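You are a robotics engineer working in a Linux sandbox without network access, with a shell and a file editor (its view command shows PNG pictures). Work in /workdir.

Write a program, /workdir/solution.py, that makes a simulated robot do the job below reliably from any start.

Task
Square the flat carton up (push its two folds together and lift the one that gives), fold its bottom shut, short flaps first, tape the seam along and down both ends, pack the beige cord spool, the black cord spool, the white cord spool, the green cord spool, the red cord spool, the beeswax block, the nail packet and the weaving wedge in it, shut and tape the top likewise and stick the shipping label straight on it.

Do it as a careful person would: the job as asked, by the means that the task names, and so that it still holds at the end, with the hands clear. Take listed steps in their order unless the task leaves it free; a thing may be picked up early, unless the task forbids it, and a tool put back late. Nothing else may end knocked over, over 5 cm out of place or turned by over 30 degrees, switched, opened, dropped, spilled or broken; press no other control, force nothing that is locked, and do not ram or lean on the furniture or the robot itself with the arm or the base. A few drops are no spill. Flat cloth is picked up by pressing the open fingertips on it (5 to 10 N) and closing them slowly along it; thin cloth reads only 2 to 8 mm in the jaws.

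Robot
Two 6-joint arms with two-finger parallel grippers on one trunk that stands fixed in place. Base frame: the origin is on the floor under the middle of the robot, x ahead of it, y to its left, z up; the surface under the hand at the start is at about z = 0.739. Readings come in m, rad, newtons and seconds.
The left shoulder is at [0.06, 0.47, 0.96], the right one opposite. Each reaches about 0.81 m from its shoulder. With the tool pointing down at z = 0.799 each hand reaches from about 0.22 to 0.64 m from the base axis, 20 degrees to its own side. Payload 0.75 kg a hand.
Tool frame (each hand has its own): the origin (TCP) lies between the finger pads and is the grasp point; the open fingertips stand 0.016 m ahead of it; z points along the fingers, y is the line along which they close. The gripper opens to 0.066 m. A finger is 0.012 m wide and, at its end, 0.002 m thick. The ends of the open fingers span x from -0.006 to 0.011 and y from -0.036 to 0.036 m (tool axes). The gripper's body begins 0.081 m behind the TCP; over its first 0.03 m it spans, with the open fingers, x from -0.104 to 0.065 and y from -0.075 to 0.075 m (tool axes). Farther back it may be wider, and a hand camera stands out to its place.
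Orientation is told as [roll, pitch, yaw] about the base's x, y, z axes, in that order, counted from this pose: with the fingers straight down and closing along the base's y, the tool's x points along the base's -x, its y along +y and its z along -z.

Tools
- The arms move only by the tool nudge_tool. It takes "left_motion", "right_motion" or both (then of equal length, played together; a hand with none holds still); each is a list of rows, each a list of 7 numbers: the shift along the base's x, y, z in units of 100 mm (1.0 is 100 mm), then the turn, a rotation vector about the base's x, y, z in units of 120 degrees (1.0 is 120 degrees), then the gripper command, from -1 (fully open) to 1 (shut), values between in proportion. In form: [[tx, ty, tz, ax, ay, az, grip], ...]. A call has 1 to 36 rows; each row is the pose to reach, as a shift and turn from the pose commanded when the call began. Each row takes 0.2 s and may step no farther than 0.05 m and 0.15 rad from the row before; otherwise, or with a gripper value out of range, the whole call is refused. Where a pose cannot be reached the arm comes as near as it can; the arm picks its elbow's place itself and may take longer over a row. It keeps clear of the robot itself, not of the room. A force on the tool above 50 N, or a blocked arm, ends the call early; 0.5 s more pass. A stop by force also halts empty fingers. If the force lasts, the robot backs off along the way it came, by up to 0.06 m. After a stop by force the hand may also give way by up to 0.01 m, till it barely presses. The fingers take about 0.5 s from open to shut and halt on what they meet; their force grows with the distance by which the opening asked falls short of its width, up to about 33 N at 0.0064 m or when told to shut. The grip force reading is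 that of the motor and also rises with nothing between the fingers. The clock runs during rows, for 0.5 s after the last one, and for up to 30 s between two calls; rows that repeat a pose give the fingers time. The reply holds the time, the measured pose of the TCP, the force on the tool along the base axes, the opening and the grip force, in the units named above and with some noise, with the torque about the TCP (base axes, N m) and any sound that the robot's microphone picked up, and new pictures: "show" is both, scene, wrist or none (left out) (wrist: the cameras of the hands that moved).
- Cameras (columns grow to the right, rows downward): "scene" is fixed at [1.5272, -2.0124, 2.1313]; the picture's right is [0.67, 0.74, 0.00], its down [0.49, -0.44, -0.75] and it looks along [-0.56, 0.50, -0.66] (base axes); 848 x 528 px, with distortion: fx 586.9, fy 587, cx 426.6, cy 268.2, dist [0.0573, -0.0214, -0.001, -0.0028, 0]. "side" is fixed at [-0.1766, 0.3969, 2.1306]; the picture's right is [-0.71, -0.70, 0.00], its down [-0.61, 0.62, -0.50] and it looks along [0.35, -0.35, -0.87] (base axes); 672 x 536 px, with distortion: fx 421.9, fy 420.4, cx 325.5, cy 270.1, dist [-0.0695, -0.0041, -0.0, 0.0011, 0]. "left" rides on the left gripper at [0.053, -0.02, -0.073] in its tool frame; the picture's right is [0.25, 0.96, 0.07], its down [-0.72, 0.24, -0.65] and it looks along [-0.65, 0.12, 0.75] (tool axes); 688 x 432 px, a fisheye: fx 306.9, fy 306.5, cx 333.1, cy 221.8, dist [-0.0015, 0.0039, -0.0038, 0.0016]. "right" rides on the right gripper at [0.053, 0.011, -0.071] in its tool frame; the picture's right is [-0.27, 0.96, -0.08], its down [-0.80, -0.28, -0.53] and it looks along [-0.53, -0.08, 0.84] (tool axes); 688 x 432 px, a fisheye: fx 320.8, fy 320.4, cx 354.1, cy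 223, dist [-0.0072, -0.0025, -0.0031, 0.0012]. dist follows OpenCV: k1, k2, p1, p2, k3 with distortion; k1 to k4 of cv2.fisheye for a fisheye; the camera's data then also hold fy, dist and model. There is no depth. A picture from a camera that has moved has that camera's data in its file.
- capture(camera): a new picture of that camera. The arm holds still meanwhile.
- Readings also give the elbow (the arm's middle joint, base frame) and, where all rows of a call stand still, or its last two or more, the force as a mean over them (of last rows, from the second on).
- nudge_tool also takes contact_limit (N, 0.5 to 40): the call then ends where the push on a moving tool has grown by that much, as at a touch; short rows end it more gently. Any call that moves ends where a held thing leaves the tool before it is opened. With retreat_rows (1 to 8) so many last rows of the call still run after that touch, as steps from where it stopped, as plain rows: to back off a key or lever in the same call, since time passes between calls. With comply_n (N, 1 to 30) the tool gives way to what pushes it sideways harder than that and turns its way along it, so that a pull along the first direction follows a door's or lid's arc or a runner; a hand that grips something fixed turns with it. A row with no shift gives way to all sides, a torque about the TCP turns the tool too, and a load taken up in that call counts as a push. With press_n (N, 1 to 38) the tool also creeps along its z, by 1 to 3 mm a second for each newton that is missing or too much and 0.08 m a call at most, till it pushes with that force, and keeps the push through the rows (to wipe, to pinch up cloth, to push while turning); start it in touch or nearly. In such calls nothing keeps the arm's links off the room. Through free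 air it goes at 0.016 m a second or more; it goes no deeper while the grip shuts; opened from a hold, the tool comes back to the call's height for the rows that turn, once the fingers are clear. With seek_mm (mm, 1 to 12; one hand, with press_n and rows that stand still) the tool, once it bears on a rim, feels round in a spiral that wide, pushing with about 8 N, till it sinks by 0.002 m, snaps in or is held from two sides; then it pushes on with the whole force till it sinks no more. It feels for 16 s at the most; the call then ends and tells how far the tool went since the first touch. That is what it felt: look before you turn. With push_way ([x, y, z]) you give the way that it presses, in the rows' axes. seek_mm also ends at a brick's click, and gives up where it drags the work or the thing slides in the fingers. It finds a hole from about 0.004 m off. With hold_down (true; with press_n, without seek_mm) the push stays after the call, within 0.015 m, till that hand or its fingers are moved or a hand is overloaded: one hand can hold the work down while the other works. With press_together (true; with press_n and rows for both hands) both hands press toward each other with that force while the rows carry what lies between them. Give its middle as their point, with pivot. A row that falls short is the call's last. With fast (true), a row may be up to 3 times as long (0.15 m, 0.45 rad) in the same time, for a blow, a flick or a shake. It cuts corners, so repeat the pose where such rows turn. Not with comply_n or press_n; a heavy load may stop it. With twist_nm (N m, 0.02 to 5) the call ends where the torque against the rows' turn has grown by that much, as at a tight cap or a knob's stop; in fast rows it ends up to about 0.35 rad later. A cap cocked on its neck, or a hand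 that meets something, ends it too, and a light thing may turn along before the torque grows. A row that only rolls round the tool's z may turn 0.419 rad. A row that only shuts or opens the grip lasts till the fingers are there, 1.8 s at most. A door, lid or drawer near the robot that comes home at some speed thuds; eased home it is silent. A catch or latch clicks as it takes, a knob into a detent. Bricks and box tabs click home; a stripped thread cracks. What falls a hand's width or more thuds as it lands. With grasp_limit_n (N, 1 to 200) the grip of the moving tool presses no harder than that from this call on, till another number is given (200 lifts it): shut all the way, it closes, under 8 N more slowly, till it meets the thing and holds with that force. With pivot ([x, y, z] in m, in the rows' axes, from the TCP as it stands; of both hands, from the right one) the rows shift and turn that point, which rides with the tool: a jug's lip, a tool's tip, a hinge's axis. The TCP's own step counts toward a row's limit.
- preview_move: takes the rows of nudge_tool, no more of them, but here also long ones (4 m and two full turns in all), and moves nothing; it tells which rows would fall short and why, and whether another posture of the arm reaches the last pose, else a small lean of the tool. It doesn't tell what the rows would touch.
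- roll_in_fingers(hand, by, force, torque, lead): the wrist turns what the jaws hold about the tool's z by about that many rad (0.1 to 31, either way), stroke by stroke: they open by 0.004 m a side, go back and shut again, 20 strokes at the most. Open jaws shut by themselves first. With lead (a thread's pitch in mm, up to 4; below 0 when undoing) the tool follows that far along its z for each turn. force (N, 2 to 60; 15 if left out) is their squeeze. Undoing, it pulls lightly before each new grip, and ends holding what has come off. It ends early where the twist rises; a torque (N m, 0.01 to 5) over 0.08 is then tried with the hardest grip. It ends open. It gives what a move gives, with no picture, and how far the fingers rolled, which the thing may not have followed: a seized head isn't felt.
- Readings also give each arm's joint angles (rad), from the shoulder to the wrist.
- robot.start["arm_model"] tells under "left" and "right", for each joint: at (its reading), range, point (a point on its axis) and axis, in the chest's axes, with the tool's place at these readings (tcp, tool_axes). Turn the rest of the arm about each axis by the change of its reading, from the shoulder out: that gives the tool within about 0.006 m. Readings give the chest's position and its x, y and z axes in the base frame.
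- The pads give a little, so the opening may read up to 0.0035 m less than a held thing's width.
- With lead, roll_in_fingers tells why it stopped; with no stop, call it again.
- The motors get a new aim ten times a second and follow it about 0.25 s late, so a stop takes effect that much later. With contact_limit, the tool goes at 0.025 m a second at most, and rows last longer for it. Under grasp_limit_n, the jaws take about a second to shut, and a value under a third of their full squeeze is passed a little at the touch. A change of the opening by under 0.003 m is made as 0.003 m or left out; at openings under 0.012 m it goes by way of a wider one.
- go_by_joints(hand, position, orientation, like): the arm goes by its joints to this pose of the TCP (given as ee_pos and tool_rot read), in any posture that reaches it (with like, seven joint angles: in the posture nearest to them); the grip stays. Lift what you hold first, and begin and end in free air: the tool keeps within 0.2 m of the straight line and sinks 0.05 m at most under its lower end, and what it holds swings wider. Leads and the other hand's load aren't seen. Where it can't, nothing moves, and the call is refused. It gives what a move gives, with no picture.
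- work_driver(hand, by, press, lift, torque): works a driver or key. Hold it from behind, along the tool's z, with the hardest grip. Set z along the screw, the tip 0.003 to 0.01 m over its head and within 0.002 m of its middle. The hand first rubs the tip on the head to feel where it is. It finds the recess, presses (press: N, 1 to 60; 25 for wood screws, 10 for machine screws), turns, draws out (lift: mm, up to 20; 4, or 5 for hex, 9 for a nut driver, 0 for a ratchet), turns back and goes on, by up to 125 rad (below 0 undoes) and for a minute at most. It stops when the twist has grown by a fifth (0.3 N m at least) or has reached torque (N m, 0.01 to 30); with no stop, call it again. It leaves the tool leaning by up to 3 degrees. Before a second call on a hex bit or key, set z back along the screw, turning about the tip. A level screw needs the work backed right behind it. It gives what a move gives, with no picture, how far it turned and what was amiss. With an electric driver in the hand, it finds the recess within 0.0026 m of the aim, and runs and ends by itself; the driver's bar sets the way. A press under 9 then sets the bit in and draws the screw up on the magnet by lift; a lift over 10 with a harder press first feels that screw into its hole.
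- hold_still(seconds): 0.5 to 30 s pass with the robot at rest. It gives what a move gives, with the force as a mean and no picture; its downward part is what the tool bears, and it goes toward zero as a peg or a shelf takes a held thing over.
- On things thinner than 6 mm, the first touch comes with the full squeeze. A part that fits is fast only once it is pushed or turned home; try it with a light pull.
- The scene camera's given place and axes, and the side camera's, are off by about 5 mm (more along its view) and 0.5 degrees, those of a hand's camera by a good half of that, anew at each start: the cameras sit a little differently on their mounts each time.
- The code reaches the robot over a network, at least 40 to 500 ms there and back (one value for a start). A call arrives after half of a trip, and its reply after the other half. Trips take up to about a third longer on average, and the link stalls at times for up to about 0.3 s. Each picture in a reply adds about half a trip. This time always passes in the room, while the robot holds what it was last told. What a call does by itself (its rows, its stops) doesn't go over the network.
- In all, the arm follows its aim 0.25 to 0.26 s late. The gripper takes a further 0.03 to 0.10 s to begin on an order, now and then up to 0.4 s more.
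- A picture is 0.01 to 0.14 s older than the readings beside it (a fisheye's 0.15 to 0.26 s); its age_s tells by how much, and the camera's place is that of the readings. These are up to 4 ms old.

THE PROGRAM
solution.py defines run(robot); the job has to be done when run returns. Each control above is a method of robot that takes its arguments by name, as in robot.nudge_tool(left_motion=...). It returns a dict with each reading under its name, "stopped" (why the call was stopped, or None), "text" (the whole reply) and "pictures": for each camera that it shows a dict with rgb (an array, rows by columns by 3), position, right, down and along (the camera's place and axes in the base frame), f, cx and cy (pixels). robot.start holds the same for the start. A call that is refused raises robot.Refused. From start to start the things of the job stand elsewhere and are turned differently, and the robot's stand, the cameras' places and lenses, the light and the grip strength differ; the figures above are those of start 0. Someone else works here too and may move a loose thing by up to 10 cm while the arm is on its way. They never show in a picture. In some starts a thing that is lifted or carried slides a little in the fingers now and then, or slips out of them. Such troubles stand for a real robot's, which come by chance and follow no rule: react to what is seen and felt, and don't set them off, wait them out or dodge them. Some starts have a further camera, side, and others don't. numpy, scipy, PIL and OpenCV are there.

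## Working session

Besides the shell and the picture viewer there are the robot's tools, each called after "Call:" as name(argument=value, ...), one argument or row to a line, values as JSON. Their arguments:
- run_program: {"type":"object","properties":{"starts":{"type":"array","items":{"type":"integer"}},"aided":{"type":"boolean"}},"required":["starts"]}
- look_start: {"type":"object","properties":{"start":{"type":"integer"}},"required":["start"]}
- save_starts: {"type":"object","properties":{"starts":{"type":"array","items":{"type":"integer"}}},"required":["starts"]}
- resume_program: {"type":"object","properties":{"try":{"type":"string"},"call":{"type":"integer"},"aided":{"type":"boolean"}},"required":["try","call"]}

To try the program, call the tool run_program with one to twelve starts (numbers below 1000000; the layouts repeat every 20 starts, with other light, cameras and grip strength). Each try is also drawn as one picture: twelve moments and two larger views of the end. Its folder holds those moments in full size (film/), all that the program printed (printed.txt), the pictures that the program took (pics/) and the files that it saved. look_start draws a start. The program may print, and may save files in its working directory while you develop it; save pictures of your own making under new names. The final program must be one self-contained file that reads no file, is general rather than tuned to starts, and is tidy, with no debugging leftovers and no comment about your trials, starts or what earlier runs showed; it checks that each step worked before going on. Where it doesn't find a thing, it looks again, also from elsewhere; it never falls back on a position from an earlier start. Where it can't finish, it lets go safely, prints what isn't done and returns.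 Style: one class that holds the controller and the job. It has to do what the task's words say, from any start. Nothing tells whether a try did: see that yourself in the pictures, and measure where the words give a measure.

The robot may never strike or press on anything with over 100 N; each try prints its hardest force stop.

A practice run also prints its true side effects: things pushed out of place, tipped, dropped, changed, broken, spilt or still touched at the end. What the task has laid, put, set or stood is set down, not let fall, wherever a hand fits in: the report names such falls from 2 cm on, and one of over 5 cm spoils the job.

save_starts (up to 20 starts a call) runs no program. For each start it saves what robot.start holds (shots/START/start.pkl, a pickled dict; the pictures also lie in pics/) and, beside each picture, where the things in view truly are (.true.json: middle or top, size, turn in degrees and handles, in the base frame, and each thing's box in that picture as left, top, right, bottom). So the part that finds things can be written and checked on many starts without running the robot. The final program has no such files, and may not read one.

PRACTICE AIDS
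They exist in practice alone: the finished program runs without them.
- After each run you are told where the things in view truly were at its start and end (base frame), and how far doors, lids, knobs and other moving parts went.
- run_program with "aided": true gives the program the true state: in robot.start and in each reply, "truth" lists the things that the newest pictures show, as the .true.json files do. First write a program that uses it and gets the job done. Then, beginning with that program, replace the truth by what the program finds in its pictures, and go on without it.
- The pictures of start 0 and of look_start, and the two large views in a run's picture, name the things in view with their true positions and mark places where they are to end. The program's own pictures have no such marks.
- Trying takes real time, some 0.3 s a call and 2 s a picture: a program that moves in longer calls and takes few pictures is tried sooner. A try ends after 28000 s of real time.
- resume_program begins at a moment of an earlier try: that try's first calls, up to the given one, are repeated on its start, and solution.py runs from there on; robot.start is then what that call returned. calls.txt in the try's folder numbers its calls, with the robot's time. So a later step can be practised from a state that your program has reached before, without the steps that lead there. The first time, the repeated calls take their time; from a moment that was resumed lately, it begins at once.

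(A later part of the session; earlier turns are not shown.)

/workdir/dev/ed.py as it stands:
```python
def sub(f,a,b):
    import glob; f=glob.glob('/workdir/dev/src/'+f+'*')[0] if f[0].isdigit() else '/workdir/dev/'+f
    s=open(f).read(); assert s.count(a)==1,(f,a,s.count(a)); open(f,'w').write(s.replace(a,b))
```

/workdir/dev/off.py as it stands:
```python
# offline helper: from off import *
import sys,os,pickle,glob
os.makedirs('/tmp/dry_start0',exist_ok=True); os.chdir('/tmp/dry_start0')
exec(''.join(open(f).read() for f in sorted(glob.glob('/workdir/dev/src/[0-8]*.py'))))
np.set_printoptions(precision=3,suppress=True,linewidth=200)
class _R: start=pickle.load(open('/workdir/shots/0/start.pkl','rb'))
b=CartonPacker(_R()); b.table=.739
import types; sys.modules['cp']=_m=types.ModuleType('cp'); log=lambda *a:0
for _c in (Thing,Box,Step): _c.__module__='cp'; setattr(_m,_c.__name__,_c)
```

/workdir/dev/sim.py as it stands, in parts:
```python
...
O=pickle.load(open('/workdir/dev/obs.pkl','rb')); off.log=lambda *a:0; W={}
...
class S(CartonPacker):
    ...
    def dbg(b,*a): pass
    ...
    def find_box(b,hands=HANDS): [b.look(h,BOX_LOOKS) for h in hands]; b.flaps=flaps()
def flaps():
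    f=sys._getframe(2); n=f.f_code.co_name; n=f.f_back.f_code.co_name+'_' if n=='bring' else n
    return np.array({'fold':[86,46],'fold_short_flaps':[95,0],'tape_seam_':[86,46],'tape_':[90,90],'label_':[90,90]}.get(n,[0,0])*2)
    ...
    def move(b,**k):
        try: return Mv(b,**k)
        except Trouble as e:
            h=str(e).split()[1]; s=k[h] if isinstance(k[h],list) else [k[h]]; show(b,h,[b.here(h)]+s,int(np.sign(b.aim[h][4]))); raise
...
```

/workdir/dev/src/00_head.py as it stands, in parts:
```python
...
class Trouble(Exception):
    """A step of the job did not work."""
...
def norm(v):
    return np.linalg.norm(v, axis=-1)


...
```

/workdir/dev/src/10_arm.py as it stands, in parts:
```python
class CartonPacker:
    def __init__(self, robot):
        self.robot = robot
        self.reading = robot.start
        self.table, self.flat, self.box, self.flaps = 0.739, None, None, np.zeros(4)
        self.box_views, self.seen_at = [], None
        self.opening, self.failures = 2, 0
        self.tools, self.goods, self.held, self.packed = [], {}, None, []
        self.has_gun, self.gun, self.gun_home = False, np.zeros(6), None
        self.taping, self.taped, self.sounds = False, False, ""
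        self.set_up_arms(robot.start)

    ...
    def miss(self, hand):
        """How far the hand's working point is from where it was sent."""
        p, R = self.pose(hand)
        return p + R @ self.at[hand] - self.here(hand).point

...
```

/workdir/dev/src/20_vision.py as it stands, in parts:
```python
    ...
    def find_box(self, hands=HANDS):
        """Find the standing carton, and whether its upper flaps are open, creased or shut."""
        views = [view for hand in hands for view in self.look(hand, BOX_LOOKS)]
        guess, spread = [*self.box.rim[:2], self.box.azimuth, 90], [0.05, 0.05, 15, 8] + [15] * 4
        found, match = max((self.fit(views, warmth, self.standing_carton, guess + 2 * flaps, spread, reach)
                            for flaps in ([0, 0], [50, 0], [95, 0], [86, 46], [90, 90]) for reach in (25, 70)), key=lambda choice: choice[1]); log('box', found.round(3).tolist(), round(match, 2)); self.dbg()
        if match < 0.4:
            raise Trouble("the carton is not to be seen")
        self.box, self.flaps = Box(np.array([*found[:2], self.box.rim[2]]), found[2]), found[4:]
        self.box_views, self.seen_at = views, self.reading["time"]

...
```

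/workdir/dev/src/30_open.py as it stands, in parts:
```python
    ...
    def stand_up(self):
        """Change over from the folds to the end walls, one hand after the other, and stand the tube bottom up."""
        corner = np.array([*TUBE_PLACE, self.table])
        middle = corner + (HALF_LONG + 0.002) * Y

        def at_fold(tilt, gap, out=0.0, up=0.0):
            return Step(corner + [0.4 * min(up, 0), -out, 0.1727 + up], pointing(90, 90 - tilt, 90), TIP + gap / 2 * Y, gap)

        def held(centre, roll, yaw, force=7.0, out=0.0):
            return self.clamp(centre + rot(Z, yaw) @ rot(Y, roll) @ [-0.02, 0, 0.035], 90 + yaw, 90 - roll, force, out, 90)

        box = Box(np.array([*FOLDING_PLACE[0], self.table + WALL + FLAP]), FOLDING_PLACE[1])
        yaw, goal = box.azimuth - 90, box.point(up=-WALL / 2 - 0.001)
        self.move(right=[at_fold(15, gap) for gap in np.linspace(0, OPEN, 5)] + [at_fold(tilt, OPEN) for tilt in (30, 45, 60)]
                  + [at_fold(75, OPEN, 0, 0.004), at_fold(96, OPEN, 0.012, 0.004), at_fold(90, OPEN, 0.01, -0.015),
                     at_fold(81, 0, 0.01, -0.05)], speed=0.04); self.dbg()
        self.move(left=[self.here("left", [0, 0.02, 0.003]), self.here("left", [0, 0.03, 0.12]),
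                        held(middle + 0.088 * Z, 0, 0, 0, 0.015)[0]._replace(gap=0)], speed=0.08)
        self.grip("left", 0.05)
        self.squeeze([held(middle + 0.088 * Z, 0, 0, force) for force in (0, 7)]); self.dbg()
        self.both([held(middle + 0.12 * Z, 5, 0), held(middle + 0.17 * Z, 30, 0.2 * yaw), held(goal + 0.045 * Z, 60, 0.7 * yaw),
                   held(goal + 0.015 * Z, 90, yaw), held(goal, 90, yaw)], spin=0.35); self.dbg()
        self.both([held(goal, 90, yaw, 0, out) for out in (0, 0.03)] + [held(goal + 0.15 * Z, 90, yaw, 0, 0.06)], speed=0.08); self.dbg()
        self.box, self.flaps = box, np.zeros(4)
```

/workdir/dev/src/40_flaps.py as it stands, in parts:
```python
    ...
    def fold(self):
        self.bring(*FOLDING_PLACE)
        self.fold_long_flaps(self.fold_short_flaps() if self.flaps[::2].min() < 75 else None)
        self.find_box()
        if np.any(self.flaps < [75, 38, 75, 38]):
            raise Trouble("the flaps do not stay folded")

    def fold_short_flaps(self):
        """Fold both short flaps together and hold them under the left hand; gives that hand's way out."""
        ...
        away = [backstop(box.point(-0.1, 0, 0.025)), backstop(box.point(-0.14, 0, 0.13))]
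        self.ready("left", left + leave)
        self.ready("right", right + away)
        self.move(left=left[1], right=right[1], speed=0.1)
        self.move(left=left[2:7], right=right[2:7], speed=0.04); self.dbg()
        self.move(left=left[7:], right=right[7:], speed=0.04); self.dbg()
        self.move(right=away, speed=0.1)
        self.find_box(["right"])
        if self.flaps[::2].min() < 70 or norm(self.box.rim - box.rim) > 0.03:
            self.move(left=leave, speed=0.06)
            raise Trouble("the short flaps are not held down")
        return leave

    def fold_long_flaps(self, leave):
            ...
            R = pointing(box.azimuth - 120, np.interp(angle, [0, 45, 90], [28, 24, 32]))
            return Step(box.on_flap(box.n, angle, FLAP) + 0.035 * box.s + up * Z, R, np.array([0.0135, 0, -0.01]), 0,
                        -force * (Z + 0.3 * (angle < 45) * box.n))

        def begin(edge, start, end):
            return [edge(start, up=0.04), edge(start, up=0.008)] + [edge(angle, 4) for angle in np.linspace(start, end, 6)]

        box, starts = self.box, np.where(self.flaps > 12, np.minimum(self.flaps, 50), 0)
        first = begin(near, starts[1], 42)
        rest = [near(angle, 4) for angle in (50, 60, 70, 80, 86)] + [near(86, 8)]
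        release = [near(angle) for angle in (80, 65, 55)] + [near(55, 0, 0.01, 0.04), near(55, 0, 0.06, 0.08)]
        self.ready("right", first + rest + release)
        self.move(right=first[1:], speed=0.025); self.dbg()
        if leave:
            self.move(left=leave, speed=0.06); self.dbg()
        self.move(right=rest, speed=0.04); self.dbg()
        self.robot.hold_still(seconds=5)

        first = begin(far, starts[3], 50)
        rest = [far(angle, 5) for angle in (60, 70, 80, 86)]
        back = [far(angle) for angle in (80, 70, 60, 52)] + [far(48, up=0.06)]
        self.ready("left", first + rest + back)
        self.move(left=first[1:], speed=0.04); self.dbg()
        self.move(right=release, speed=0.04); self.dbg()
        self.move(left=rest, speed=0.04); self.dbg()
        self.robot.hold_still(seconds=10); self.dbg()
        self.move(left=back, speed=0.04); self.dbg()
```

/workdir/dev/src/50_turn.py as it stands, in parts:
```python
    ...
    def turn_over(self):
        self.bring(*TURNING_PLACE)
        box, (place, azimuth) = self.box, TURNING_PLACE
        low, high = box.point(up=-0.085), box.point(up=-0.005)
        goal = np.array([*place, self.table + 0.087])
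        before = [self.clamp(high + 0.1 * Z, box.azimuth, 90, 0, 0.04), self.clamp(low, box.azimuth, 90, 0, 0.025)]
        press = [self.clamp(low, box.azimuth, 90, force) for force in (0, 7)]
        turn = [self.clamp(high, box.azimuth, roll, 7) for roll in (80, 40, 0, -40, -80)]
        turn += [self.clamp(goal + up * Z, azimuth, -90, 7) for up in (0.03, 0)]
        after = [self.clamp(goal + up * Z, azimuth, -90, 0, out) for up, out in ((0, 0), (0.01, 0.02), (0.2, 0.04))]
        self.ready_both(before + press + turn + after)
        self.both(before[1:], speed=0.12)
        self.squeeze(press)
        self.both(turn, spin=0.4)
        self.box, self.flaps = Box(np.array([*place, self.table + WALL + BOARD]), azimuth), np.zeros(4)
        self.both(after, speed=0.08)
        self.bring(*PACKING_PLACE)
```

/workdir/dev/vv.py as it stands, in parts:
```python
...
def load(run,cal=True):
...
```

```bash
cd /workdir && cat dev/src/70_pack.py dev/src/75_label.py dev/src/80_job.py; cat dev/base3.py
```

```text
    # ------------------------------------------------------------------ packing

    def grasp_steps(self, good, height, lean):
        """The way to a good that leaves the hand most room, leaning about as it will in the carton."""
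        point, gap = good.foot + height * Z, min(OPEN, LOOKS[good.kind].width + 0.022)
        outward, others = unit((point - self.shoulder["left"]) * [1, 1, 0]), [x for x in self.obstacles()[1:] if x is not good]
        choices = []
        for turn, reach, share in product(range(0, 360, 15 if good.kind in ROUND else 180), range(0, 33, 8), (0.8, 0.4, 0)):
            R = rot(np.cross(outward, Z), reach) @ rot(Z, good.azimuth + turn) @ rot(Y, share * lean) @ DOWN
            steps = [Step(point + up * Z, R, PAD, gap) for up in (0.1, 0.045, 0)]
            angles = [self.solve("left", step.point - R @ PAD, R, 1) for step in steps]
            if all(q is not None and q[4] > 0.3 and q[2] > 0.75 and abs(q[5]) < 2.8 for q in angles):
                room = min(clearance(hand_points(steps[-1]), others), 0.012)
                choices.append((room - 0.0004 * reach + 0.0003 * share * abs(lean) - 0.001 * abs(angles[0][5]), steps))
        if not choices:
            raise Trouble(f"the {good.kind} is out of reach")
        return max(choices, key=lambda choice: choice[0])[1]

    def pick(self, name, height):
        good = self.goods[name]
        if good.match < 0.4:
            raise Trouble(f"the {name} is not to be seen")
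        grasp = self.grasp_steps(good, height, SLOTS[name][3])
        self.ready("left", grasp)
        self.move(left=grasp[1], speed=0.1)
        seen, = self.spot([self.view("left")], good.kind, good.foot[:2, None] + [-0.02, 0.02]); log(name, good.foot, round(good.match, 2), seen.foot - good.foot, round(seen.match, 2))
        if seen.match < 0.4 or norm(seen.foot - good.foot) > 0.012:
            if not self.failures:
                raise Trouble(f"the {name} is not where it was")
            seen = good
        self.move(left=[step._replace(point=step.point + 0.7 * (seen.foot - good.foot)) for step in grasp[1:]])
        width = self.grip("left", 0, hold=6, grasp_limit_n=20 if name in CORDS else 12); log('width', width)
        if not 0.8 < width / LOOKS[good.kind].width < 1.28:
            raise Trouble(f"the fingers missed the {name}")
        self.held = name, [step._replace(gap=None) for step in (grasp[0], self.here("left"))]
        self.move(left=self.held[1][0], speed=0.08)
        return width

    def put_back(self):
        """Set the held good down where it was taken; one that slipped out over the carton is in it."""
        (name, way_down), self.held = self.held, None
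        hand = self.here("left")
        if self.grip("left", 0) > 0.5 * LOOKS[kind_of(name)].width:
            self.move(left=self.here("left", -0.1 * hand.R[:, 2]))
            self.ready("left", way_down)
            self.move(left=way_down[1])
        elif np.all(np.abs((hand.point - self.box.rim) @ rot(Z, self.box.azimuth))[:2] < [HALF_LONG, HALF_SHORT]):
            self.packed.append(name)

    def slot(self, name, height, share=1.0):
        """The hand over a good's place, leaning so that its body stays midway between the flaps."""
        box, (along, across, _, lean) = self.box, SLOTS[name]
        R = rot(box.s, -590 * across * share / np.cos(np.radians(0.8 * lean))) @ rot(box.n, lean * share) @ tool_axes(-Z, box.n)
        return Step(box.point(along * share, across * share, height - box.rim[2]), R, PAD)

    def pack(self, name):
        if name in self.packed:
            return
        if not self.goods:
            self.bring(*PACKING_PLACE)
            self.goods = self.find_goods(self.look("left", GOODS_LOOKS))
        self.park("right")
        look, (_, across, bearer, _) = LOOKS[kind_of(name)], SLOTS[name]
        height = look.height - 0.017 if name in CORDS else max(0.01, look.height - 0.013)
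        floor = self.table + BOARD + (LOOKS[kind_of(bearer)].height if bearer else 0) + HINGE_STEP
        above = self.slot(name, self.box.rim[2] + FLAP + 0.06, 0.6)
        down = [self.slot(name, floor + height + 4 * abs(across) * look.width + up) for up in (0.1, 0.02, 0)]
        between = above._replace(point=self.box.point(0.17, 0.03, FLAP + 0.07))
        width = self.pick(name, height)
        self.ready("left", [between, above] + down)
        self.move(left=[above, down[0]], speed=0.12)
        self.move(left=down[1], speed=0.06)
        self.move(left=down[2]._replace(push=-2 * Z), speed=0.03, hold=1); self.dbg()
        if self.reading["left_finger_gap"] < 0.5 * width:
            raise Trouble(f"the {name} slipped out of the fingers")
        self.held = None
        self.grip("left", min(OPEN, width + 0.012))
        self.packed.append(name)
        del self.goods[name]
        self.move(left=self.slot(name, down[2].point[2] + 0.028, 0.78)); self.dbg()
        self.move(left=above, speed=0.12); self.inbox()
        self.move(left=between, speed=0.12)

    # ------------------------------------------------------------------ labelling

    def flat_label(self, x):
        corners = np.array([[1, 1, 0], [-1, 1, 0], [-1, -1, 0], [1, -1, 0]]) * LOOKS["label"][:3] / 2
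        return outlines([corners @ rot(Z, x[3]).T + x[:3]], 48)

    def take_label(self, then):
        """Pinch the end of the label that stands out over the feeder, as flatly as the hand's room allows, and peel it off."""
        views = self.look("right", TOOL_LOOKS[1:])
        self.tools = self.find_tools(views)
        guess = [*self.tools[0].foot + LOOKS["label"].height * Z, self.tools[0].azimuth]
        place, match = self.fit(views, whiteness, self.flat_label, guess, [0.01, 0.01, 0.003, 10], 15); log('label', place, place - guess, match)
        if match < 0.4:
            raise Trouble("the label is not to be seen on its feeder")

        def pinch(pitch, back, up, gap=0.0):
            return Step(place[:3] - (0.041 + back) * heading(place[3]) + up * Z, pointing(place[3], pitch, 90), gap=gap)

        def room(pitch):
            return min(0.008, *(clearance(hand_points(pinch(pitch, back, 0, 0.026)), self.tools[1::2]) for back in (0, 0.035)))

        pitch = max(range(22, 39, 4), key=room); log('pitch', pitch, room(pitch))
        take = [pinch(pitch, back, up, 0.026) for back, up in ((0.05, 0.08), (0.035, 0.002), (0, 0))]
        peel = [pinch(pitch, back, up) for back, up in ((0.01, 0.005), (0.04, 0.05), (0.04, 0.15))]
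        self.ready("right", take + peel + then)
        self.move(right=take[1])
        self.level("right"); self.view("right")
        self.move(right=take[2], speed=0.03)
        log(self.grip("right", 0, hold=5, grasp_limit_n=200))
        self.move(right=peel[:2], speed=0.03); self.tlabel()
        self.move(right=[peel[2], then[0]], speed=0.1)

    def label_is_on(self):
        views = [view for hand in HANDS for view in self.look(hand, BOX_LOOKS[:1])]
        guess = [*self.box.point(0, LABEL_ACROSS, BOARD), self.box.azimuth]
        found, match = self.fit(views, whiteness, self.flat_label, guess, [0.02, 0.02, 0.003, 10], 25); log('on', found - guess, match); self.tlabel(); self.dbg()
        return match > 0.5

    def label(self):
        def lay(along, up, gap=0.0):
            return Step(self.box.point(along, LABEL_ACROSS, BOARD + up), pointing(self.box.azimuth, 30, 90), gap=gap)

        def press(along, up, force=0.0):
            return Step(self.box.point(along, LABEL_ACROSS, BOARD + up), pointing(self.box.azimuth + 180, 65), gap=0.04, push=-force * Z)

        def dab(*places):
            for along in places:
                self.move(left=[press(along, 0.012), press(along, 0, 6), press(along, 0, 6), press(along, 0.012)])

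        self.bring(*TURNING_PLACE)
        if self.failures and self.label_is_on():
            return
        down = [lay(-0.045, 0.11), lay(-0.041, 0.04), lay(-0.041, 0.008)]
        self.take_label(down)
        self.move(right=down[1], speed=0.03)
        self.move(right=down[2], speed=0.02)
        self.ready("left", [press(0.04, 0.08), press(0, 0)])
        dab(0.04, 0.015)
        self.move(left=[press(-0.005, 0.012), press(-0.005, 0, 8)])
        self.move(right=[lay(-0.041, 0.01, 0.012), lay(-0.08, 0.01, 0.012)], speed=0.02)
        self.move(right=lay(-0.16, 0.08, 0.012), speed=0.1)
        dab(-0.005, -0.028, -0.048)
        self.move(left=press(0, 0.1), speed=0.1)
        if not self.label_is_on():
            raise Trouble("the label is not on the carton")

    # ------------------------------------------------------------------ the job

    def withdraw(self):
        """Put down what the hands hold and take them clear of the work."""
        for hand in HANDS:
            self.hop(hand, self.joints(hand))
        if self.held:
            self.put_back()
        if self.taping:
            self.lift_gun()
        if self.has_gun:
            self.return_gun()
        for hand in HANDS:
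            self.grip(hand, max(self.gap[hand], min(OPEN, self.reading[hand + "_finger_gap"] + 0.012)))
            with suppress(Trouble):
                self.move(**{hand: self.here(hand, 0.05 * Z - 0.04 * self.here(hand).R[:, 2])})
            self.park(hand)
        self.goods = {}

    def attempt(self, step):
        for self.failures in range(ATTEMPTS):
            try:
                if self.failures:
                    self.withdraw()
                step()
                return True
            except (Trouble, self.robot.Refused) as trouble:
                self.note(trouble)
        with suppress(Trouble, self.robot.Refused):
            self.withdraw()
        return False

    def steps(self):
        return [("find the things", self.survey), ("square the carton up", self.square_up), ("fold the bottom", self.fold),
                ("tape the bottom", self.tape), ("turn the carton over", self.turn_over),
                *((f"pack the {name}", partial(self.pack, name)) for name in SLOTS),
                ("fold the top", self.fold), ("tape the top", self.tape), ("stick the label on", self.label)]

    def work(self):
        steps = self.steps()
        while steps and self.attempt(steps[0][1]):
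            del steps[0]
        if steps:
            print("Not done:", ", ".join(name for name, _ in steps))

import pickle, os, time, sys, copy
np.set_printoptions(precision=3,suppress=True,linewidth=200)
LOG=open('log.txt','w',buffering=1)
def log(*a): print(*a,file=LOG)
STATE={}; PICS=[]
class Link:
    def __init__(s,r,b): s.r=r; s.b=b; s.start=r.start; s.Refused=getattr(r,'Refused',Trouble)
    def __getattr__(s,name):
        def f(**k):
            b=s.b; o=getattr(s.r,name)(**k); b.n+=1
            if 'truth' in o: b.T={t['name'].replace('flat carton ',''):t for t in o['truth'] or []}
            if name=='capture':
                c=k['camera']; PICS.append((c,{k:v for k,v in b.reading.items() if k!='pictures'},o))
            else:
                b.reading=o
                for l in o['text'].split('\n'):
                    if l and not l.startswith(('left_','right_','time','chest','left joints allow','right joints allow','stops so far','heard: rip','heard: snap')): log('   TEXT #%d:'%b.n,l)
            b.keep(); return o
        return f
class B(CartonPacker):
    def __init__(s,robot):
        s.n=0; s.dry=getattr(robot,'dry',0) is True; s.st=int(os.getcwd().split('start')[-1].split('_')[0])
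        S=robot.start
        if 'arm_model' not in S:
            S['arm_model']=pickle.load(open(f'/workdir/shots/{s.st%20}/start.pkl','rb'))['arm_model']
        if 'left_joint angles' not in S: S.update({k:v for k,v in pickle.load(open(f'/workdir/shots/{s.st%20}/start.pkl','rb')).items() if k not in S})
        s.T={t['name'].replace('flat carton ',''):t for t in S.get('truth') or []}
        super().__init__(Link(robot,s))
    def calib(s):
        C=pickle.load(open('/workdir/dev/calib.pkl','rb'))[s.st]; s.offset={h:C[h][:6] for h in HANDS}; s.F=C['F']; s.table=s.F[0][2]
        s.aim={h:s.joints(h) for h in HANDS}
    def keep(s): STATE[s.n]=copy.deepcopy({k:v for k,v in s.__dict__.items() if k not in('robot','reading','dry','views','box_views')}|{'reading':{k:v for k,v in s.reading.items() if k!='pictures'}})
    def resume(s,run,n):
        d=pickle.load(open(f'/workdir/runs/{run}/state.pkl','rb'))[n]
        if 'off' in d:
            d['offset']=d.pop('off'); d['load']={h:(d['w'][h],d['com']) for h in HANDS}; d['table']=d['F'][0][2]
        s.__dict__.update(d); s.keep()
    def say(s,*hs):
        for h in hs:
            p,R=s.pose(h); log('#%d'%s.n,h[0],'t%.0f'%s.reading['time'],p+R@s.at[h],'e',(s.miss(h)*1000).round().astype(int),np.degrees(log_rot(R@s.here(h).R.T)).round(1),'F',np.round(s.reading[h+'_wrist_force']).astype(int),'gap%.0f'%(s.reading[h+'_finger_gap']*1000),'q',s.joints(h).round(1))
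    def mv(s,**k): s.move(**k); s.say(*[h for h in HANDS if h in k]); s.truth()
    def cap(s,*cs):
        for c in cs:
            if not s.dry: s.robot.capture(camera=c)
    def truth(s):
        T=s.T; c=T.get('flat carton',{}); i=T.get('inside',{})
        log('   TRUTH',c.get('tilt'),i.get('top'),i.get('yaw'),' '.join('%s=%.0f'%(n[0]+n.split()[1][0].upper(),t['now']) for n,t in T.items() if 'now' in t and abs(t['now'])>.5))
        for k,t in T.items():
            if 'tape' in k and 'gun' not in k: log('   ',t)
    def note(s,e):
        import traceback; log('TROUBLE #%d'%s.n,[(f.name,f.lineno) for f in traceback.extract_tb(e.__traceback__)][1:4],repr(e)[:200])
    def inbox(b):
        b.cap('left')
        if 'inside' not in b.T: return
        i=b.T['inside']; box=Box(np.array([*i['top'][:2],b.table]),(i['yaw']-60)%180+60)
        log('  ',i['top'][:2],i['yaw'],*['%s(%d,%d,%d;%d)'%(n[:3],*(np.array([box.s,box.n,Z])@(b.T[n]['centre']-box.rim)*1000),b.T[n]['tilt']) for n in b.packed if n in b.T])
    def tlabel(b):
        t=b.T.get('shipping label'); log('  #%d LABEL'%b.n,t and [t[k] for k in('centre','size','yaw','tilt','foot_top_z')])
    def go(b,first=0,last=99):
        for k,(name,step) in list(enumerate(b.steps()))[first:last]:
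            seen=b.seen_at==b.reading['time']; b.robot.hold_still(seconds=.5); b.seen_at=seen and b.reading['time']; log('== STEP %d %s #%d t%.0f pic%d'%(k,name,b.n,b.reading['time'],len(PICS)))
            if not b.attempt(step): break
    def tgun(s):
        g=s.T.get('red tape gun')
        if g:
            p,R=s.pose('right'); log('     true c',R.T@(g['centre']-p),'h',*[R.T@(np.array(h)-p) for h in g.get('handles',[])])
def run(robot):
    b=B(robot)
    try: exp(b); log('END',b.n)
    except Exception as e:
        import traceback; log('FAIL #%d'%b.n,[(f.name,f.lineno) for f in traceback.extract_tb(e.__traceback__)][1:],repr(e)[:300])
    finally:
        if not b.dry:
            pickle.dump(STATE,open('state.pkl','wb')); pickle.dump((PICS,[]),open('log.pkl','wb'))
            for i,(c,_,o) in enumerate(PICS): cv2.imwrite('c%02d_%s.jpg'%(i,c),o['pictures'][c]['rgb'][...,::-1])
def _dbg(s):
    T=s.T; i=T.get('inside',{}); I=lambda v:(v*1000).round().astype(int)
    log('#%d L%d'%(s.n,sys._getframe(1).f_lineno),'l',I(s.miss('left')),'r',I(s.miss('right')),T.get('flat carton',{}).get('tilt'),i.get('top'),i.get('yaw'),' '.join(sorted('%s=%.0f'%(n[0]+n.split()[1][0].upper(),t['now']) for n,t in T.items() if 'now' in t and abs(t['now'])>.5 and abs(t['now']-90)>.6)))
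B.dbg=_dbg
import types; sys.modules['cp']=_m=types.ModuleType('cp')
for _c in (Thing,Box,Step): _c.__module__='cp'; setattr(_m,_c.__name__,_c)
def _troll(s,tag=''):
    g=s.T.get('red tape gun'); i=s.T.get('inside')
    if i: s.tb=Box(np.array([*i['top'][:2],s.box.rim[2]+.0015]),(i['yaw']-60)%180+60)
    if not g or not hasattr(s,'tb'): return log('no truth')
    h,c=np.array(g['handles'][0]),np.array(g['centre']); R=s.pose('right')[1]; from scipy.optimize import least_squares as ls
    f=lambda w:np.r_[(R@exp_rot(w)@[.094,-.0152,0]-c+h)*1000,np.degrees(np.arccos(-(R@exp_rot(w))[2,2]))-g['tilt'],w[0]*100]
    w=ls(f,np.zeros(3)).x; G=R@exp_rot(w); M=np.array([s.tb.s,s.tb.n,Z]); I=lambda v:(v*1000).round().astype(int); M2=np.array([s.box.s,s.box.n,Z])
    if tag=='get': return I(M@(h+G@(ROLLER+.05*X)-s.tb.point(up=BOARD)))
    log('#%d'%s.n,tag,'aim',I(M2@(s.here('right').point-s.box.point(up=BOARD))),'miss',I(M2@s.miss('right')),'true',I(M@(h+G@(ROLLER+.05*X)-s.tb.point(up=BOARD))),'piv,tw',np.degrees(w[1:]).round().astype(int),'tilt',g['tilt']-90,s.sounds.count('rip'),'snap'*s.sounds.count('snap'))
B.troll=_troll
```

```bash
cd /workdir && ls runs | tail -12; cat dev/s.sh dev/lg.sh dev/fz.sh dev/mk3.sh; grep -n "self.move(right=first\[1:\], speed=0.025)" solution.py; for r in runs/077* runs/079*; do echo $r; grep -A14 "STEP .* fold" $r/log.txt | cut -c1-170; done | head -120
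```

```text
070_start26
071_start26
072_start26
073_start20
074_start24
075_start24
076_start24
077_start24
078_start29
078_start30
079_start29
079_start30
cd /workdir; date +%H:%M; n=$(ls -d runs/*|sort|tail -1|cut -d_ -f1); for d in ${n}_*; do echo; echo $d; grep -E '^(==|TROUBLE|FAIL|END|SOUNDS)' $d/log.txt | sed -E 's/^== STEP ([0-9]+) .* (#[0-9]+) t([0-9]+) pic([0-9]+)/S\1\2p\4/; s/,? rip/r/g; s/[]['"'"'(),]//g' | cut -c1-170 | tr '\n' ' '; done
# lg.sh run from-pattern to-pattern : squeezed log
sed -n "/$2/,/$3/p" /workdir/runs/$1/log.txt | tr -s ' ' | sed 's/\[ /[/g; s/ None//g' | cut -c1-${W:-160}
python3 /workdir/dev/fuzz.py ${1:-0} ${2:-20} > /tmp/fz.txt 2>&1; head -2 /tmp/fz.txt | cut -c1-300; grep -E '::|Error' /tmp/fz.txt | cut -c1-200
cd /workdir; cat dev/src/[0-8]*.py dev/base3.py dev/$1.py > solution.py; python3 dev/dry3.py $2
873:        self.move(right=first[1:], speed=0.025); self.dbg()
runs/077_start24
== STEP 2 fold the bottom #228 t673 pic8
#233 L845 l [ 0  4 -2] r [ 7 -5 -1] 90 [0.38, -0.021, 0.912] -63.0 lB=41 rB=35
#234 L846 l [0 0 3] r [2 0 2] 90 [0.38, -0.022, 0.912] -63.0 bW=89 lB=98 rB=97 rW=91
box [0.384, -0.018, 116.977, 91.039, 96.743, 0.665, 97.04, 2.071] 0.7
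#241 L654 l [ 0 -1  3] r [-1 -1 -2] 90 [0.38, -0.023, 0.912] -63.0 bW=89 lB=98 rB=97
#243 L873 l [4 2 3] r [-1  1  1] 90 [0.384, -0.02, 0.912] -63.0 bW=89 fB=39 lB=98 rB=96
#244 L875 l [ 0  1 -5] r [-1  2  1] 90 [0.383, -0.02, 0.912] -63.0 fB=40 lB=86 rB=87 rW=91
#245 L876 l [ 0  1 -4] r [-1  1 -5] 90 [0.38, -0.022, 0.912] -63.0 bW=89 fB=88 rW=91
#248 L883 l [-3 -4  0] r [ 0  0 -5] 90 [0.379, -0.023, 0.912] -63.0 bB=51 fB=88 rB=91 rW=91
#249 L884 l [-3 -3 -2] r [-1  0  3] 90 [0.38, -0.022, 0.912] -63.0 bB=53 bW=89 fB=51 lB=88 rB=88
#250 L885 l [9 2 7] r [-1  0  3] 90 [0.368, -0.028, 0.911] -63.0 bB=85 bW=89 fB=78 rB=89
#251 L886 l [8 2 6] r [-1  0  3] 90 [0.368, -0.028, 0.911] -63.0 bB=86 bW=89 fB=78
#252 L887 l [ 1  0 -4] r [-1  0  3] 90 [0.376, -0.024, 0.912] -63.0 bB=50 bW=89 fB=51 lB=88 rB=88
box [0.38, -0.022, 117.788, 90.069, 83.911, 50.888, 86.227, 49.4] 0.88
#264 L654 l [1 2 1] r [-1 -2 -1] 90 [0.376, -0.024, 0.912] -63.0 bB=50 fB=51 lB=88 rB=88 rW=91
runs/079_start29
== STEP 2 fold the bottom #160 t377 pic36
#165 L845 l [ 0  2 -1] r [ 6 -6  0] 90 [0.381, -0.02, 0.919] -61.0 lB=41 rB=34
#166 L846 l [0 0 2] r [3 0 1] 90 [0.381, -0.021, 0.919] -61.0 lB=97 rB=97
box [0.383, -0.019, 118.596, 90.167, 95.753, 0.461, 98.056, 1.262] 0.64
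#173 L654 l [ 0 -1  1] r [0 0 0] 90 [0.381, -0.021, 0.919] -61.0 lB=97 rB=97
#175 L873 l [3 1 1] r [1 1 0] 90 [0.385, -0.019, 0.919] -61.0 fB=40 lB=97 rB=97
#176 L875 l [ 1  0 -3] r [1 2 1] 90 [0.384, -0.019, 0.919] -61.0 fB=41 lB=87 rB=86
#177 L876 l [ 1 -1 -3] r [-1  1 -4] 90 [0.38, -0.021, 0.919] -61.0 fB=88
#180 L883 l [-4 -2 -3] r [-1  1 -5] 90 [0.38, -0.021, 0.919] -61.0 bB=53 fB=88
#181 L884 l [-4 -1 -5] r [0 1 3] 90 [0.38, -0.021, 0.919] -61.0 bB=55 fB=51 lB=88 rB=88
#182 L885 l [8 1 6] r [0 0 3] 90 [0.37, -0.027, 0.918] -61.0 bB=85 fB=77
#183 L886 l [7 1 5] r [0 0 3] 90 [0.37, -0.027, 0.918] -61.0 bB=88 fB=78
#184 L887 l [ 0 -1 -5] r [0 0 3] 90 [0.376, -0.023, 0.919] -61.0 bB=50 fB=50 lB=88 rB=88
box [0.377, -0.023, 119.607, 89.141, 85.247, 50.51, 87.926, 49.806] 0.83
#196 L654 l [0 0 0] r [ 0 -1 -1] 90 [0.376, -0.023, 0.919] -61.0 bB=50 fB=50 lB=88 rB=88
--
== STEP 13 fold the top #489 t1165 pic88
box [0.368, 0.056, 119.463, 89.823, 2.877, 1.665, 0.882, 1.298] 0.86
#501 L654 l [-1  1  0] r [ 0 -1  0] 90 [0.367, 0.055, 0.745] -61.0 bT=1 fT=-1 lT=1
box [0.383, -0.015, 117.236, 89.896, 2.124, 1.765, 1.155, 1.427] 0.8
#518 L654 l [ 1  1 -1] r [0 0 0] 90 [0.381, -0.014, 0.745] -63.0 bT=1 fT=-1 lT=1
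#523 L845 l [ 0  3 -2] r [ 4 -4 -1] 90 [0.381, -0.014, 0.745] -63.0 bT=1 fT=-1 lT=41 rT=36
#524 L846 l [ 0 -1  1] r [1 1 0] 90 [0.381, -0.014, 0.745] -63.0 fT=-1 lT=96 rT=96
box [0.384, -0.012, 116.717, 90.956, 95.267, 0.57, 95.0, 2.633] 0.71
#531 L654 l [ 0 -1  1] r [ 0 -1 -1] 90 [0.381, -0.014, 0.745] -63.0 bT=1 fT=-1 lT=96 rT=96
#533 L873 l [ 0 -1  1] r [-1  0 -3] 90 [0.382, -0.014, 0.745] -63.0 bT=41 fT=-1 lT=96 rT=96
#534 L875 l [-1  0 -5] r [ 0  1 -2] 90 [0.382, -0.014, 0.745] -63.0 bT=42 fT=-1 lT=86 rT=87
#535 L876 l [-1  1 -5] r [ 0  0 -5] 90 [0.382, -0.014, 0.745] -63.0 bT=88 fT=-1
#538 L883 l [-1 -1 -1] r [ 0  0 -6] 90 [0.382, -0.014, 0.745] -63.0 bT=88 fT=50
#539 L884 l [-2 -1 -3] r [1 0 2] 90 [0.382, -0.014, 0.745] -63.0 bT=51 fT=51 lT=88 rT=88
#540 L885 l [14  7  3] r [ 2 -3  1] 90 [0.381, -0.014, 0.745] -63.0 bT=78 fT=86
runs/079_start30
== STEP 2 fold the bottom #136 t318 pic32
#141 L845 l [-2  2 -1] r [ 9 -7 -1] 90 [0.378, -0.016, 0.92] -59.0 lB=38 rB=35 rW=87
#142 L846 l [0 0 0] r [ 6 -2  3] 90 [0.378, -0.017, 0.92] -59.0 bW=92 lB=98 rB=99 rW=88
box [0.382, -0.021, 120.818, 87.157, 95.303, -0.322, 96.284, 1.416] 0.64
#149 L654 l [ 0 -1  1] r [ 0 -1 -2] 90 [0.377, -0.019, 0.92] -60.0 bW=91 lB=97 rB=95
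#151 L873 l [4 1 2] r [1 1 3] 90 [0.38, -0.016, 0.92] -59.0 bW=92 fB=40 lB=96 rB=94
#152 L875 l [ 1  0 -5] r [1 1 2] 90 [0.379, -0.016, 0.92] -59.0 fB=40 lB=88 rB=85 rW=89
#153 L876 l [ 0  0 -5] r [ 0  0 -2] 90 [0.376, -0.017, 0.92] -59.0 bW=92 fB=88 rB=91 rW=88
#156 L883 l [ 0  0 -2] r [ 0  1 -3] 90 [0.376, -0.018, 0.92] -59.0 bB=50 fB=89 rB=92 rW=88
#157 L884 l [-1  0 -4] r [-1  1  1] 90 [0.376, -0.018, 0.92] -59.0 bB=52 bW=91 fB=52 lB=88 rB=88
#158 L885 l [8 2 5] r [-1  1  1] 90 [0.363, -0.028, 0.92] -56.0 bB=84 bW=91 fB=78 lB=89
#159 L886 l [8 2 4] r [-1  1  1] 90 [0.363, -0.028, 0.92] -56.0 bB=85 bW=91 fB=78 lB=89
#160 L887 l [-1  0 -5] r [-1  1  1] 90 [0.365, -0.027, 0.92] -56.0 bB=49 bW=91 fB=52 lB=88 rB=88
box [0.37, -0.028, 123.702, 89.004, 87.553, 43.227, 87.543, 49.755] 0.83
#172 L654 l [1 1 0] r [1 0 0] 90 [0.365, -0.027, 0.92] -56.0 bB=49 fB=52 lB=88 rB=88 rW=89
--
== STEP 13 fold the top #464 t1085 pic84
box [0.37, 0.054, 116.857, 89.72, 0.444, 1.046, 1.003, 1.668] 0.9
#476 L654 l [ 0 -1 -3] r [-1  0 -2] 90 [0.366, 0.055, 0.746] -64.0 bT=1
box [0.383, -0.017, 118.422, 90.175, 1.755, 0.967, 0.85, 2.252] 0.8
#493 L654 l [-1  0  1] r [-1  1 -1] 90 [0.378, -0.016, 0.746] -62.0 bT=1
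#498 L845 l [1 3 0] r [ 8 -8 -3] 90 [0.379, -0.016, 0.746] -62.0 bT=1 lT=38 rT=34
#499 L846 l [ 1 -2 -1] r [ 5 -1  3] 90 [0.379, -0.016, 0.746] -62.0 lT=95 rT=97
box [0.384, -0.016, 118.507, 90.183, 25.365, 0.67, 8.596, 2.712] 0.71
#506 L654 l [ 1 -2  0] r [ 1  0 -1] 90 [0.379, -0.016, 0.746] -62.0 bT=1 lT=94 rT=94
TROUBLE #507 [('fold', 817), ('fold_short_flaps', 851)] Trouble('the short flaps are not held down')
box [0.38, -0.012, 118.821, 89.89, 51.144, 0.97, 50.245, 1.347] 0.87
#529 L654 l [-1  0  1] r [ 0 -2  0] 90 [0.376, -0.011, 0.747] -61.0 bT=1 lT=54 rT=55
#534 L845 l [-1  1 -3] r [-7  6 -2] 90 [0.376, -0.011, 0.747] -61.0 bT=1 lT=54 rT=55
#535 L846 l [ 0 -1  0] r [0 1 1] 90 [0.376, -0.01, 0.746] -61.0 lT=95 rT=98
box [0.381, -0.011, 118.935, 89.957, 95.389, 0.43, 95.0, 2.388] 0.69
```

```bash
cd /workdir && cat dev/sim.py | head -120; cat dev/simall.py; cat dev/fuzz.py
```

```text
# kinematic dry run against the true obstacles of all layouts: from sim import *; b=make(st); ...; report()
import sys; sys.path.insert(0,'/workdir/dev')
import off
from off import *
O=pickle.load(open('/workdir/dev/obs.pkl','rb')); off.log=lambda *a:0; W={}
ALL=[Thing(*t)._replace(match=st) for st in O for t in O[st][1]]
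class S(CartonPacker):
    def command(b,h,q):
        p,R=b.chain(h,q)[:2]; P=hand_points(Step(p,R,0*Z,b.gap[h])); f=sys._getframe()
        while f.f_code.co_name in('command','play','move','both','swing','ready','ready_both','look','grip','settle'): f=f.f_back
        D=[('table',P[48:,2].min()-b.table,''),('platform',np.maximum(P[:,0]-.2,P[:,2]-.833).min(),'')]
        if P[:,2].min()<b.table+.09 and b.check: P=P[P[:,2]<b.table+.09]; D+=[(t.kind,clearance(P,[t._replace(foot=np.r_[t.foot[:2],b.table])]),t.match) for t in b.obs if norm(P-t.foot).min()<.13]
        if sys._getframe(2).f_code.co_name=='swing':
            A=hand_points(Step(p,R,0*Z,b.gap[h])); o=HANDS[h=='left']
            if b.box: D.append(('BOX',clearance(A,b.obstacles()[-1:]),''))
            D.append(('HAND',norm(A[::3,None]-hand_points(Step(*b.chain(o,b.aim[o])[:2],0*Z,b.gap[o]))[::2]).min()-.02,''))
        for n,d,st in D:
            k=(f.f_code.co_name,f.f_lineno-f.f_code.co_firstlineno,h[0],n)
            if d<b.margin and d<W.get(k,(1,))[0]: W[k]=(d,st)
        return super().command(h,q)
    def dbg(b,*a): pass
    troll=tgun=cap=say=inbox=tlabel=dbg
    def view(b,h,**k): return None
    def fit(b,v,f,s,g,*a): return np.array(g,float),1
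    def grip(b,h,gap,*a,**k):
        f=sys._getframe(1); w=LOOKS[f.f_locals['good'].kind].width if 'good' in f.f_locals else .022
        super().grip(h,gap or w,*a,**k); return w
    def gun_sits_well(b): return True
    def shows_tape(b,v): return True
    def span(b): return {'crack_open':.41-.012*(abs(b.push['left'][1])<9.5),'squeeze':.25}[sys._getframe(1).f_code.co_name]
    def lay_tape(b): super().lay_tape(); return True
    def find_tools(b,v): return b.tools
    def spot(b,v,kind,a): return [min((t._replace(match=1) for t in b.goods.values()),key=lambda t:norm(t.foot[:2]-a.mean(1)))]
    def find_box(b,hands=HANDS): [b.look(h,BOX_LOOKS) for h in hands]; b.flaps=flaps()
def flaps():
    f=sys._getframe(2); n=f.f_code.co_name; n=f.f_back.f_code.co_name+'_' if n=='bring' else n
    return np.array({'fold':[86,46],'fold_short_flaps':[95,0],'tape_seam_':[86,46],'tape_':[90,90],'label_':[90,90]}.get(n,[0,0])*2)
def make(st,all=False):
    class R:
        start=off._R.start
        def nudge_tool(s,**k):
            o=dict(b.reading); o['text']='heard: rip snap'; o['stopped']=None
            for h in HANDS: o[h+'_joint angles']=np.insert(b.aim[h],2,0)
            b.fast+=k.get('fast',0); b.t+=.7+.2*len(k.get('left_motion',k.get('right_motion',[])))+k.get('seconds',0)
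            o['time']=b.t; return o
        hold_still=go_by_joints=nudge_tool
    b=S(R()); b.flat=O[st][0]; b.table=b.flat[2]; T=[Thing(*t)._replace(match=st) for t in O[st][1]]; b.obs=ALL if all else T; b.tools=[t for k in('label','handle','feeder','roll') for t in T if t.kind==k]; b.goods=dict(zip(SLOTS,[t._replace(match=1) for k in('spool','block','packet','wedge') for t in T if t.kind==k])); b.margin=.008; b.t=b.fast=0; b.check=True
    b.aim={h:np.array(PARK,float) for h in HANDS}; return b
def report():
    for k,v in W.items(): print(*k,'%d'%(v[0]*1000),'st',v[1],end=' | ')
    print(); W.clear()
def show(b,h,steps,bend):
    r=b.range[h]; b.range[h]=r*0+[-9,9]; Q=[b.solve(h,s.point-s.R@s.at,s.R,bend) for s in steps]; b.range[h]=r
    print(h,bend,'off',b.offset[h][3:].round(2),*[q if q is None else '(%.1f %.1f %.1f)'%tuple(q[3:]) for q in Q])
def verbose():
    P=S.posture; Mv=S.move
    def posture(b,h,steps,*a):
        try: return P(b,h,steps,*a)
        except Trouble:
            if sys._getframe(1).f_code.co_name!='gun_steps' and not hasattr(b,'told'): b.told=1; [show(b,h,steps,k) for k in(1,-1)]
            raise
    def move(b,**k):
        try: return Mv(b,**k)
        except Trouble as e:
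            h=str(e).split()[1]; s=k[h] if isinstance(k[h],list) else [k[h]]; show(b,h,[b.here(h)]+s,int(np.sign(b.aim[h][4]))); raise
    S.posture=posture; S.move=move
import sys; sys.path.insert(0,'/workdir/dev')
from sim import *
for st in eval(sys.argv[1]):
    b=make(st); b.margin=.004
    for name,step in b.steps()[1:]:
        try: step()
        except Trouble as e: print(name,e)
        b.obs=b.tools+[*b.goods.values()]
        if name[:4]in('fold','tape'): b.flaps=np.ones(4)*(46 if name[0]=='f' else 90)
    for k in list(W):
        if k[0] in('take_gun','return_gun') and k[3]=='handle' or k[0]=='pick' and k[1]>8 or k[0]==k[3]=='label': del W[k]
    print(st,round(b.t),end=' '); report()
# fuzz.py n : kinematic feasibility of all steps under random offsets and places
import sys,traceback; sys.path.insert(0,'/workdir/dev')
from sim import *
import sim
S.command=CartonPacker.command
def swing(b,h,q,pace=1): b.play({h:[(q,b.gap[h],0*Z,b.at[h])]})
S.swing=swing
def find_box(b,hands=HANDS):
    [b.look(h,BOX_LOOKS) for h in hands]; k=1 if b.fresh else .35; b.fresh=False
    b.box=Box(b.box.rim+k*np.r_[rng.uniform(-.015,.015,2),0],b.box.azimuth+k*rng.uniform(-7,7)); b.seen_at=b.reading['time']; b.flaps=flaps()
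S.find_box=find_box
def sits(b): b.gun=np.r_[rng.uniform(-.003,.008),0,rng.uniform(-.003,.01),rng.normal(0,.03),rng.uniform(-.16,.03),rng.normal(0,.03)]; return True
S.gun_sits_well=sits
verbose()
from collections import Counter; C=Counter()
for k in range(*map(int,sys.argv[1:])):
    rng=np.random.default_rng(k); st=[0,1,2,3,4,6,7,8,11,12][k%10]; b=make(st)
    b.offset={h:rng.normal(0,[.015,.008,.008,.05,.05,.05]) for h in HANDS}; b.joints=lambda h:b.aim[h]
    b.tools=[t._replace(foot=t.foot+np.r_[rng.normal(0,.008,2),0],azimuth=t.azimuth+rng.normal(0,3)) for t in b.tools]
    for name,step in b.steps()[1:]:
        b.fresh=True; b.next_flaps={'fold':np.array([86,46]*2),'tape':90,'stic':90}.get(name[:4],0)
        try: step()
        except Trouble as e:
            f=[f for f in traceback.extract_tb(e.__traceback__) if f.name not in('move','line','nearest','both','ready','ready_both','posture','roll')][-1]
            C[name[:12],f.name,f.lineno,str(e)[:32]]+=1; print(k,b.aim['right'][3:].round(1),end=' '); b.gun=np.zeros(6)
            if not b.box: break
print(); src=''.join(open(f).read() for f in sorted(glob.glob('/workdir/dev/src/[0-8]*.py'))).split('\n')
for k,v in C.most_common(): print(v,*k,'::',src[k[2]-1].strip()[:90])
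```

```bash
cd /workdir
cat dev/ed.py; cat dev/off.py | head -20; python3 - <<'E'
import sys; sys.path.insert(0,'/workdir/dev')
from ed import sub
sub('40','''self.fold_short_flaps() if self.flaps[::2].min() < 75 else None)
        self.find_box()
        if np.any(self.flaps < [75, 38, 75, 38]):''','''self.fold_short_flaps() if self.flaps.max() < 30 else None)
        self.find_box()
        if self.flaps.min() < 38:''')
sub('40','''        if self.flaps[::2].min() < 70 or norm(self.box.rim - box.rim) > 0.03:
            self.move(left=leave, speed=0.06)
            raise Trouble("the short flaps are not held down")''','''        if norm(self.box.rim - box.rim) > 0.025:
            self.move(left=leave, speed=0.06)
            raise Trouble("the carton slid away from under the hands")''')
sub('40','starts[1], 42','starts[0], 42'); sub('40','starts[3], 50','starts[1], 50')
sub('40','''            self.move(left=leave, speed=0.06); self.dbg()
''','''            self.move(left=leave, speed=0.06); self.dbg()
        if self.miss("right")[2] > 0.011:
            raise Trouble("the long flap does not fold over the short ones")
''')
sub('20','for flaps in ([0, 0], [50, 0], [95, 0], [86, 46], [90, 90])','for flaps in ([0, 0], [75, 0], [86, 46], [90, 90])')
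sub('20','found[2]), found[4:]','found[2]), found[5::2]')
sub('20','"""Find the standing carton, and whether its upper flaps are open, creased or shut."""','"""Find the standing carton, and how far its upper long flaps are folded."""')
sub('10','0.739, None, None, np.zeros(4)','0.739, None, None, np.zeros(2)')
sub('30','box, np.zeros(4)','box, np.zeros(2)'); sub('50','azimuth), np.zeros(4)','azimuth), np.zeros(2)')
s=open('/workdir/dev/sim.py').read()
s=s.replace("np.array({'fold':[86,46],'fold_short_flaps':[95,0],'tape_seam_':[86,46],'tape_':[90,90],'label_':[90,90]}.get(n,[0,0])*2)","np.array([{'fold':46,'tape_seam_':46,'tape_':90,'label_':90}.get(n,0)]*2)")
open('/workdir/dev/sim.py','w').write(s)
E
sed -i 's/np.ones(4)/np.ones(2)/' dev/simall.py; grep -n "flaps" dev/src/*.py | cut -c1-170; python3 -c "
import pickle; O=pickle.load(open('/workdir/dev/obs2.pkl','rb')); print(list(O)); print(O[29])"
```

```text
def sub(f,a,b):
    import glob; f=glob.glob('/workdir/dev/src/'+f+'*')[0] if f[0].isdigit() else '/workdir/dev/'+f
    s=open(f).read(); assert s.count(a)==1,(f,a,s.count(a)); open(f,'w').write(s.replace(a,b))
# offline helper: from off import *
import sys,os,pickle,glob
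os.makedirs('/tmp/dry_start0',exist_ok=True); os.chdir('/tmp/dry_start0')
exec(''.join(open(f).read() for f in sorted(glob.glob('/workdir/dev/src/[0-8]*.py'))))
np.set_printoptions(precision=3,suppress=True,linewidth=200)
class _R: start=pickle.load(open('/workdir/shots/0/start.pkl','rb'))
b=CartonPacker(_R()); b.table=.739
import types; sys.modules['cp']=_m=types.ModuleType('cp'); log=lambda *a:0
for _c in (Thing,Box,Step): _c.__module__='cp'; setattr(_m,_c.__name__,_c)
dev/src/00_head.py:47:# The carton: half its inner length and width, its board, and its flaps.
dev/src/00_head.py:60:# Where the goods go: along and across the seam, the good that bears this one, and the hand's lean between the flaps.
dev/src/00_head.py:201:    """Both faces of the walls and flaps about the middle of the upper hinges, by the walls' angle and the flaps' angles."""
dev/src/10_arm.py:5:        self.table, self.flat, self.box, self.flaps = 0.739, None, None, np.zeros(2)
dev/src/20_vision.py:166:        """The standing carton, by its place, its seam's direction, its walls' angle and its upper flaps' angles."""
dev/src/20_vision.py:171:        """Find the standing carton, and how far its upper long flaps are folded."""
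dev/src/20_vision.py:174:        found, match = max((self.fit(views, warmth, self.standing_carton, guess + 2 * flaps, spread, reach)
dev/src/20_vision.py:175:                            for flaps in ([0, 0], [75, 0], [86, 46], [90, 90]) for reach in (25, 70)), key=lambda choice: choice[1]); log('box', 
dev/src/20_vision.py:178:        self.box, self.flaps = Box(np.array([*found[:2], self.box.rim[2]]), found[2]), found[5::2]
dev/src/20_vision.py:184:            top = FLAP * np.cos(np.radians(self.flaps.min()))
dev/src/30_open.py:145:        self.box, self.flaps = box, np.zeros(2)
dev/src/40_flaps.py:1:    # ------------------------------------------------------------------ folding the flaps
dev/src/40_flaps.py:5:        self.fold_long_flaps(self.fold_short_flaps() if self.flaps.max() < 30 else None)
dev/src/40_flaps.py:7:        if self.flaps.min() < 38:
dev/src/40_flaps.py:8:            raise Trouble("the flaps do not stay folded")
dev/src/40_flaps.py:10:    def fold_short_flaps(self):
dev/src/40_flaps.py:11:        """Fold both short flaps together and hold them under the left hand; gives that hand's way out."""
dev/src/40_flaps.py:42:    def fold_long_flaps(self, leave):
dev/src/40_flaps.py:43:        """Press the long flaps down by their edges, one after the other, for long enough to crease them."""
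dev/src/40_flaps.py:56:        box, starts = self.box, np.where(self.flaps > 12, np.minimum(self.flaps, 50), 0)
dev/src/50_turn.py:56:        self.box, self.flaps = Box(np.array([*place, self.table + WALL + BOARD]), azimuth), np.zeros(2)
dev/src/60_tape.py:174:            if self.flaps.min() > 70 and self.shows_tape(views):
dev/src/70_pack.py:52:        """The hand over a good's place, leaning so that its body stays midway between the flaps."""
[0, 1, 2, 3, 4, 5, 6, 7, 8, 9, 10, 11, 12, 13, 14, 15, 16, 17, 18, 19, 20, 21, 23, 24, 26, 28, 29, 30]
(array([0.423, 0.137, 0.737, 5.   ]), [('label', array([ 0.602, -0.235,  0.737]), 5.0, 1), ('handle', array([ 0.38 , -0.403,  0.737]), 15.0, 1), ('feeder', array([ 0.62790106, -0.23273395,  0.737     ]), 5.0, 1), ('roll', array([ 0.49671974, -0.34791369,  0.737     ]), 15.0, 1), ('spool', array([0.469, 0.463, 0.737]), -79.0, 1), ('spool', array([0.366, 0.366, 0.737]), -18.0, 1), ('spool', array([0.279, 0.354, 0.737]), 27.0, 1), ('spool', array([0.259, 0.475, 0.737]), 78.0, 1), ('spool', array([0.374, 0.445, 0.737]), 101.0, 1), ('block', array([0.48 , 0.358, 0.737]), -82.0, 1), ('packet', array([0.577, 0.457, 0.737]), -105.0, 1), ('wedge', array([0.544, 0.328, 0.737]), -80.0, 1)])
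```

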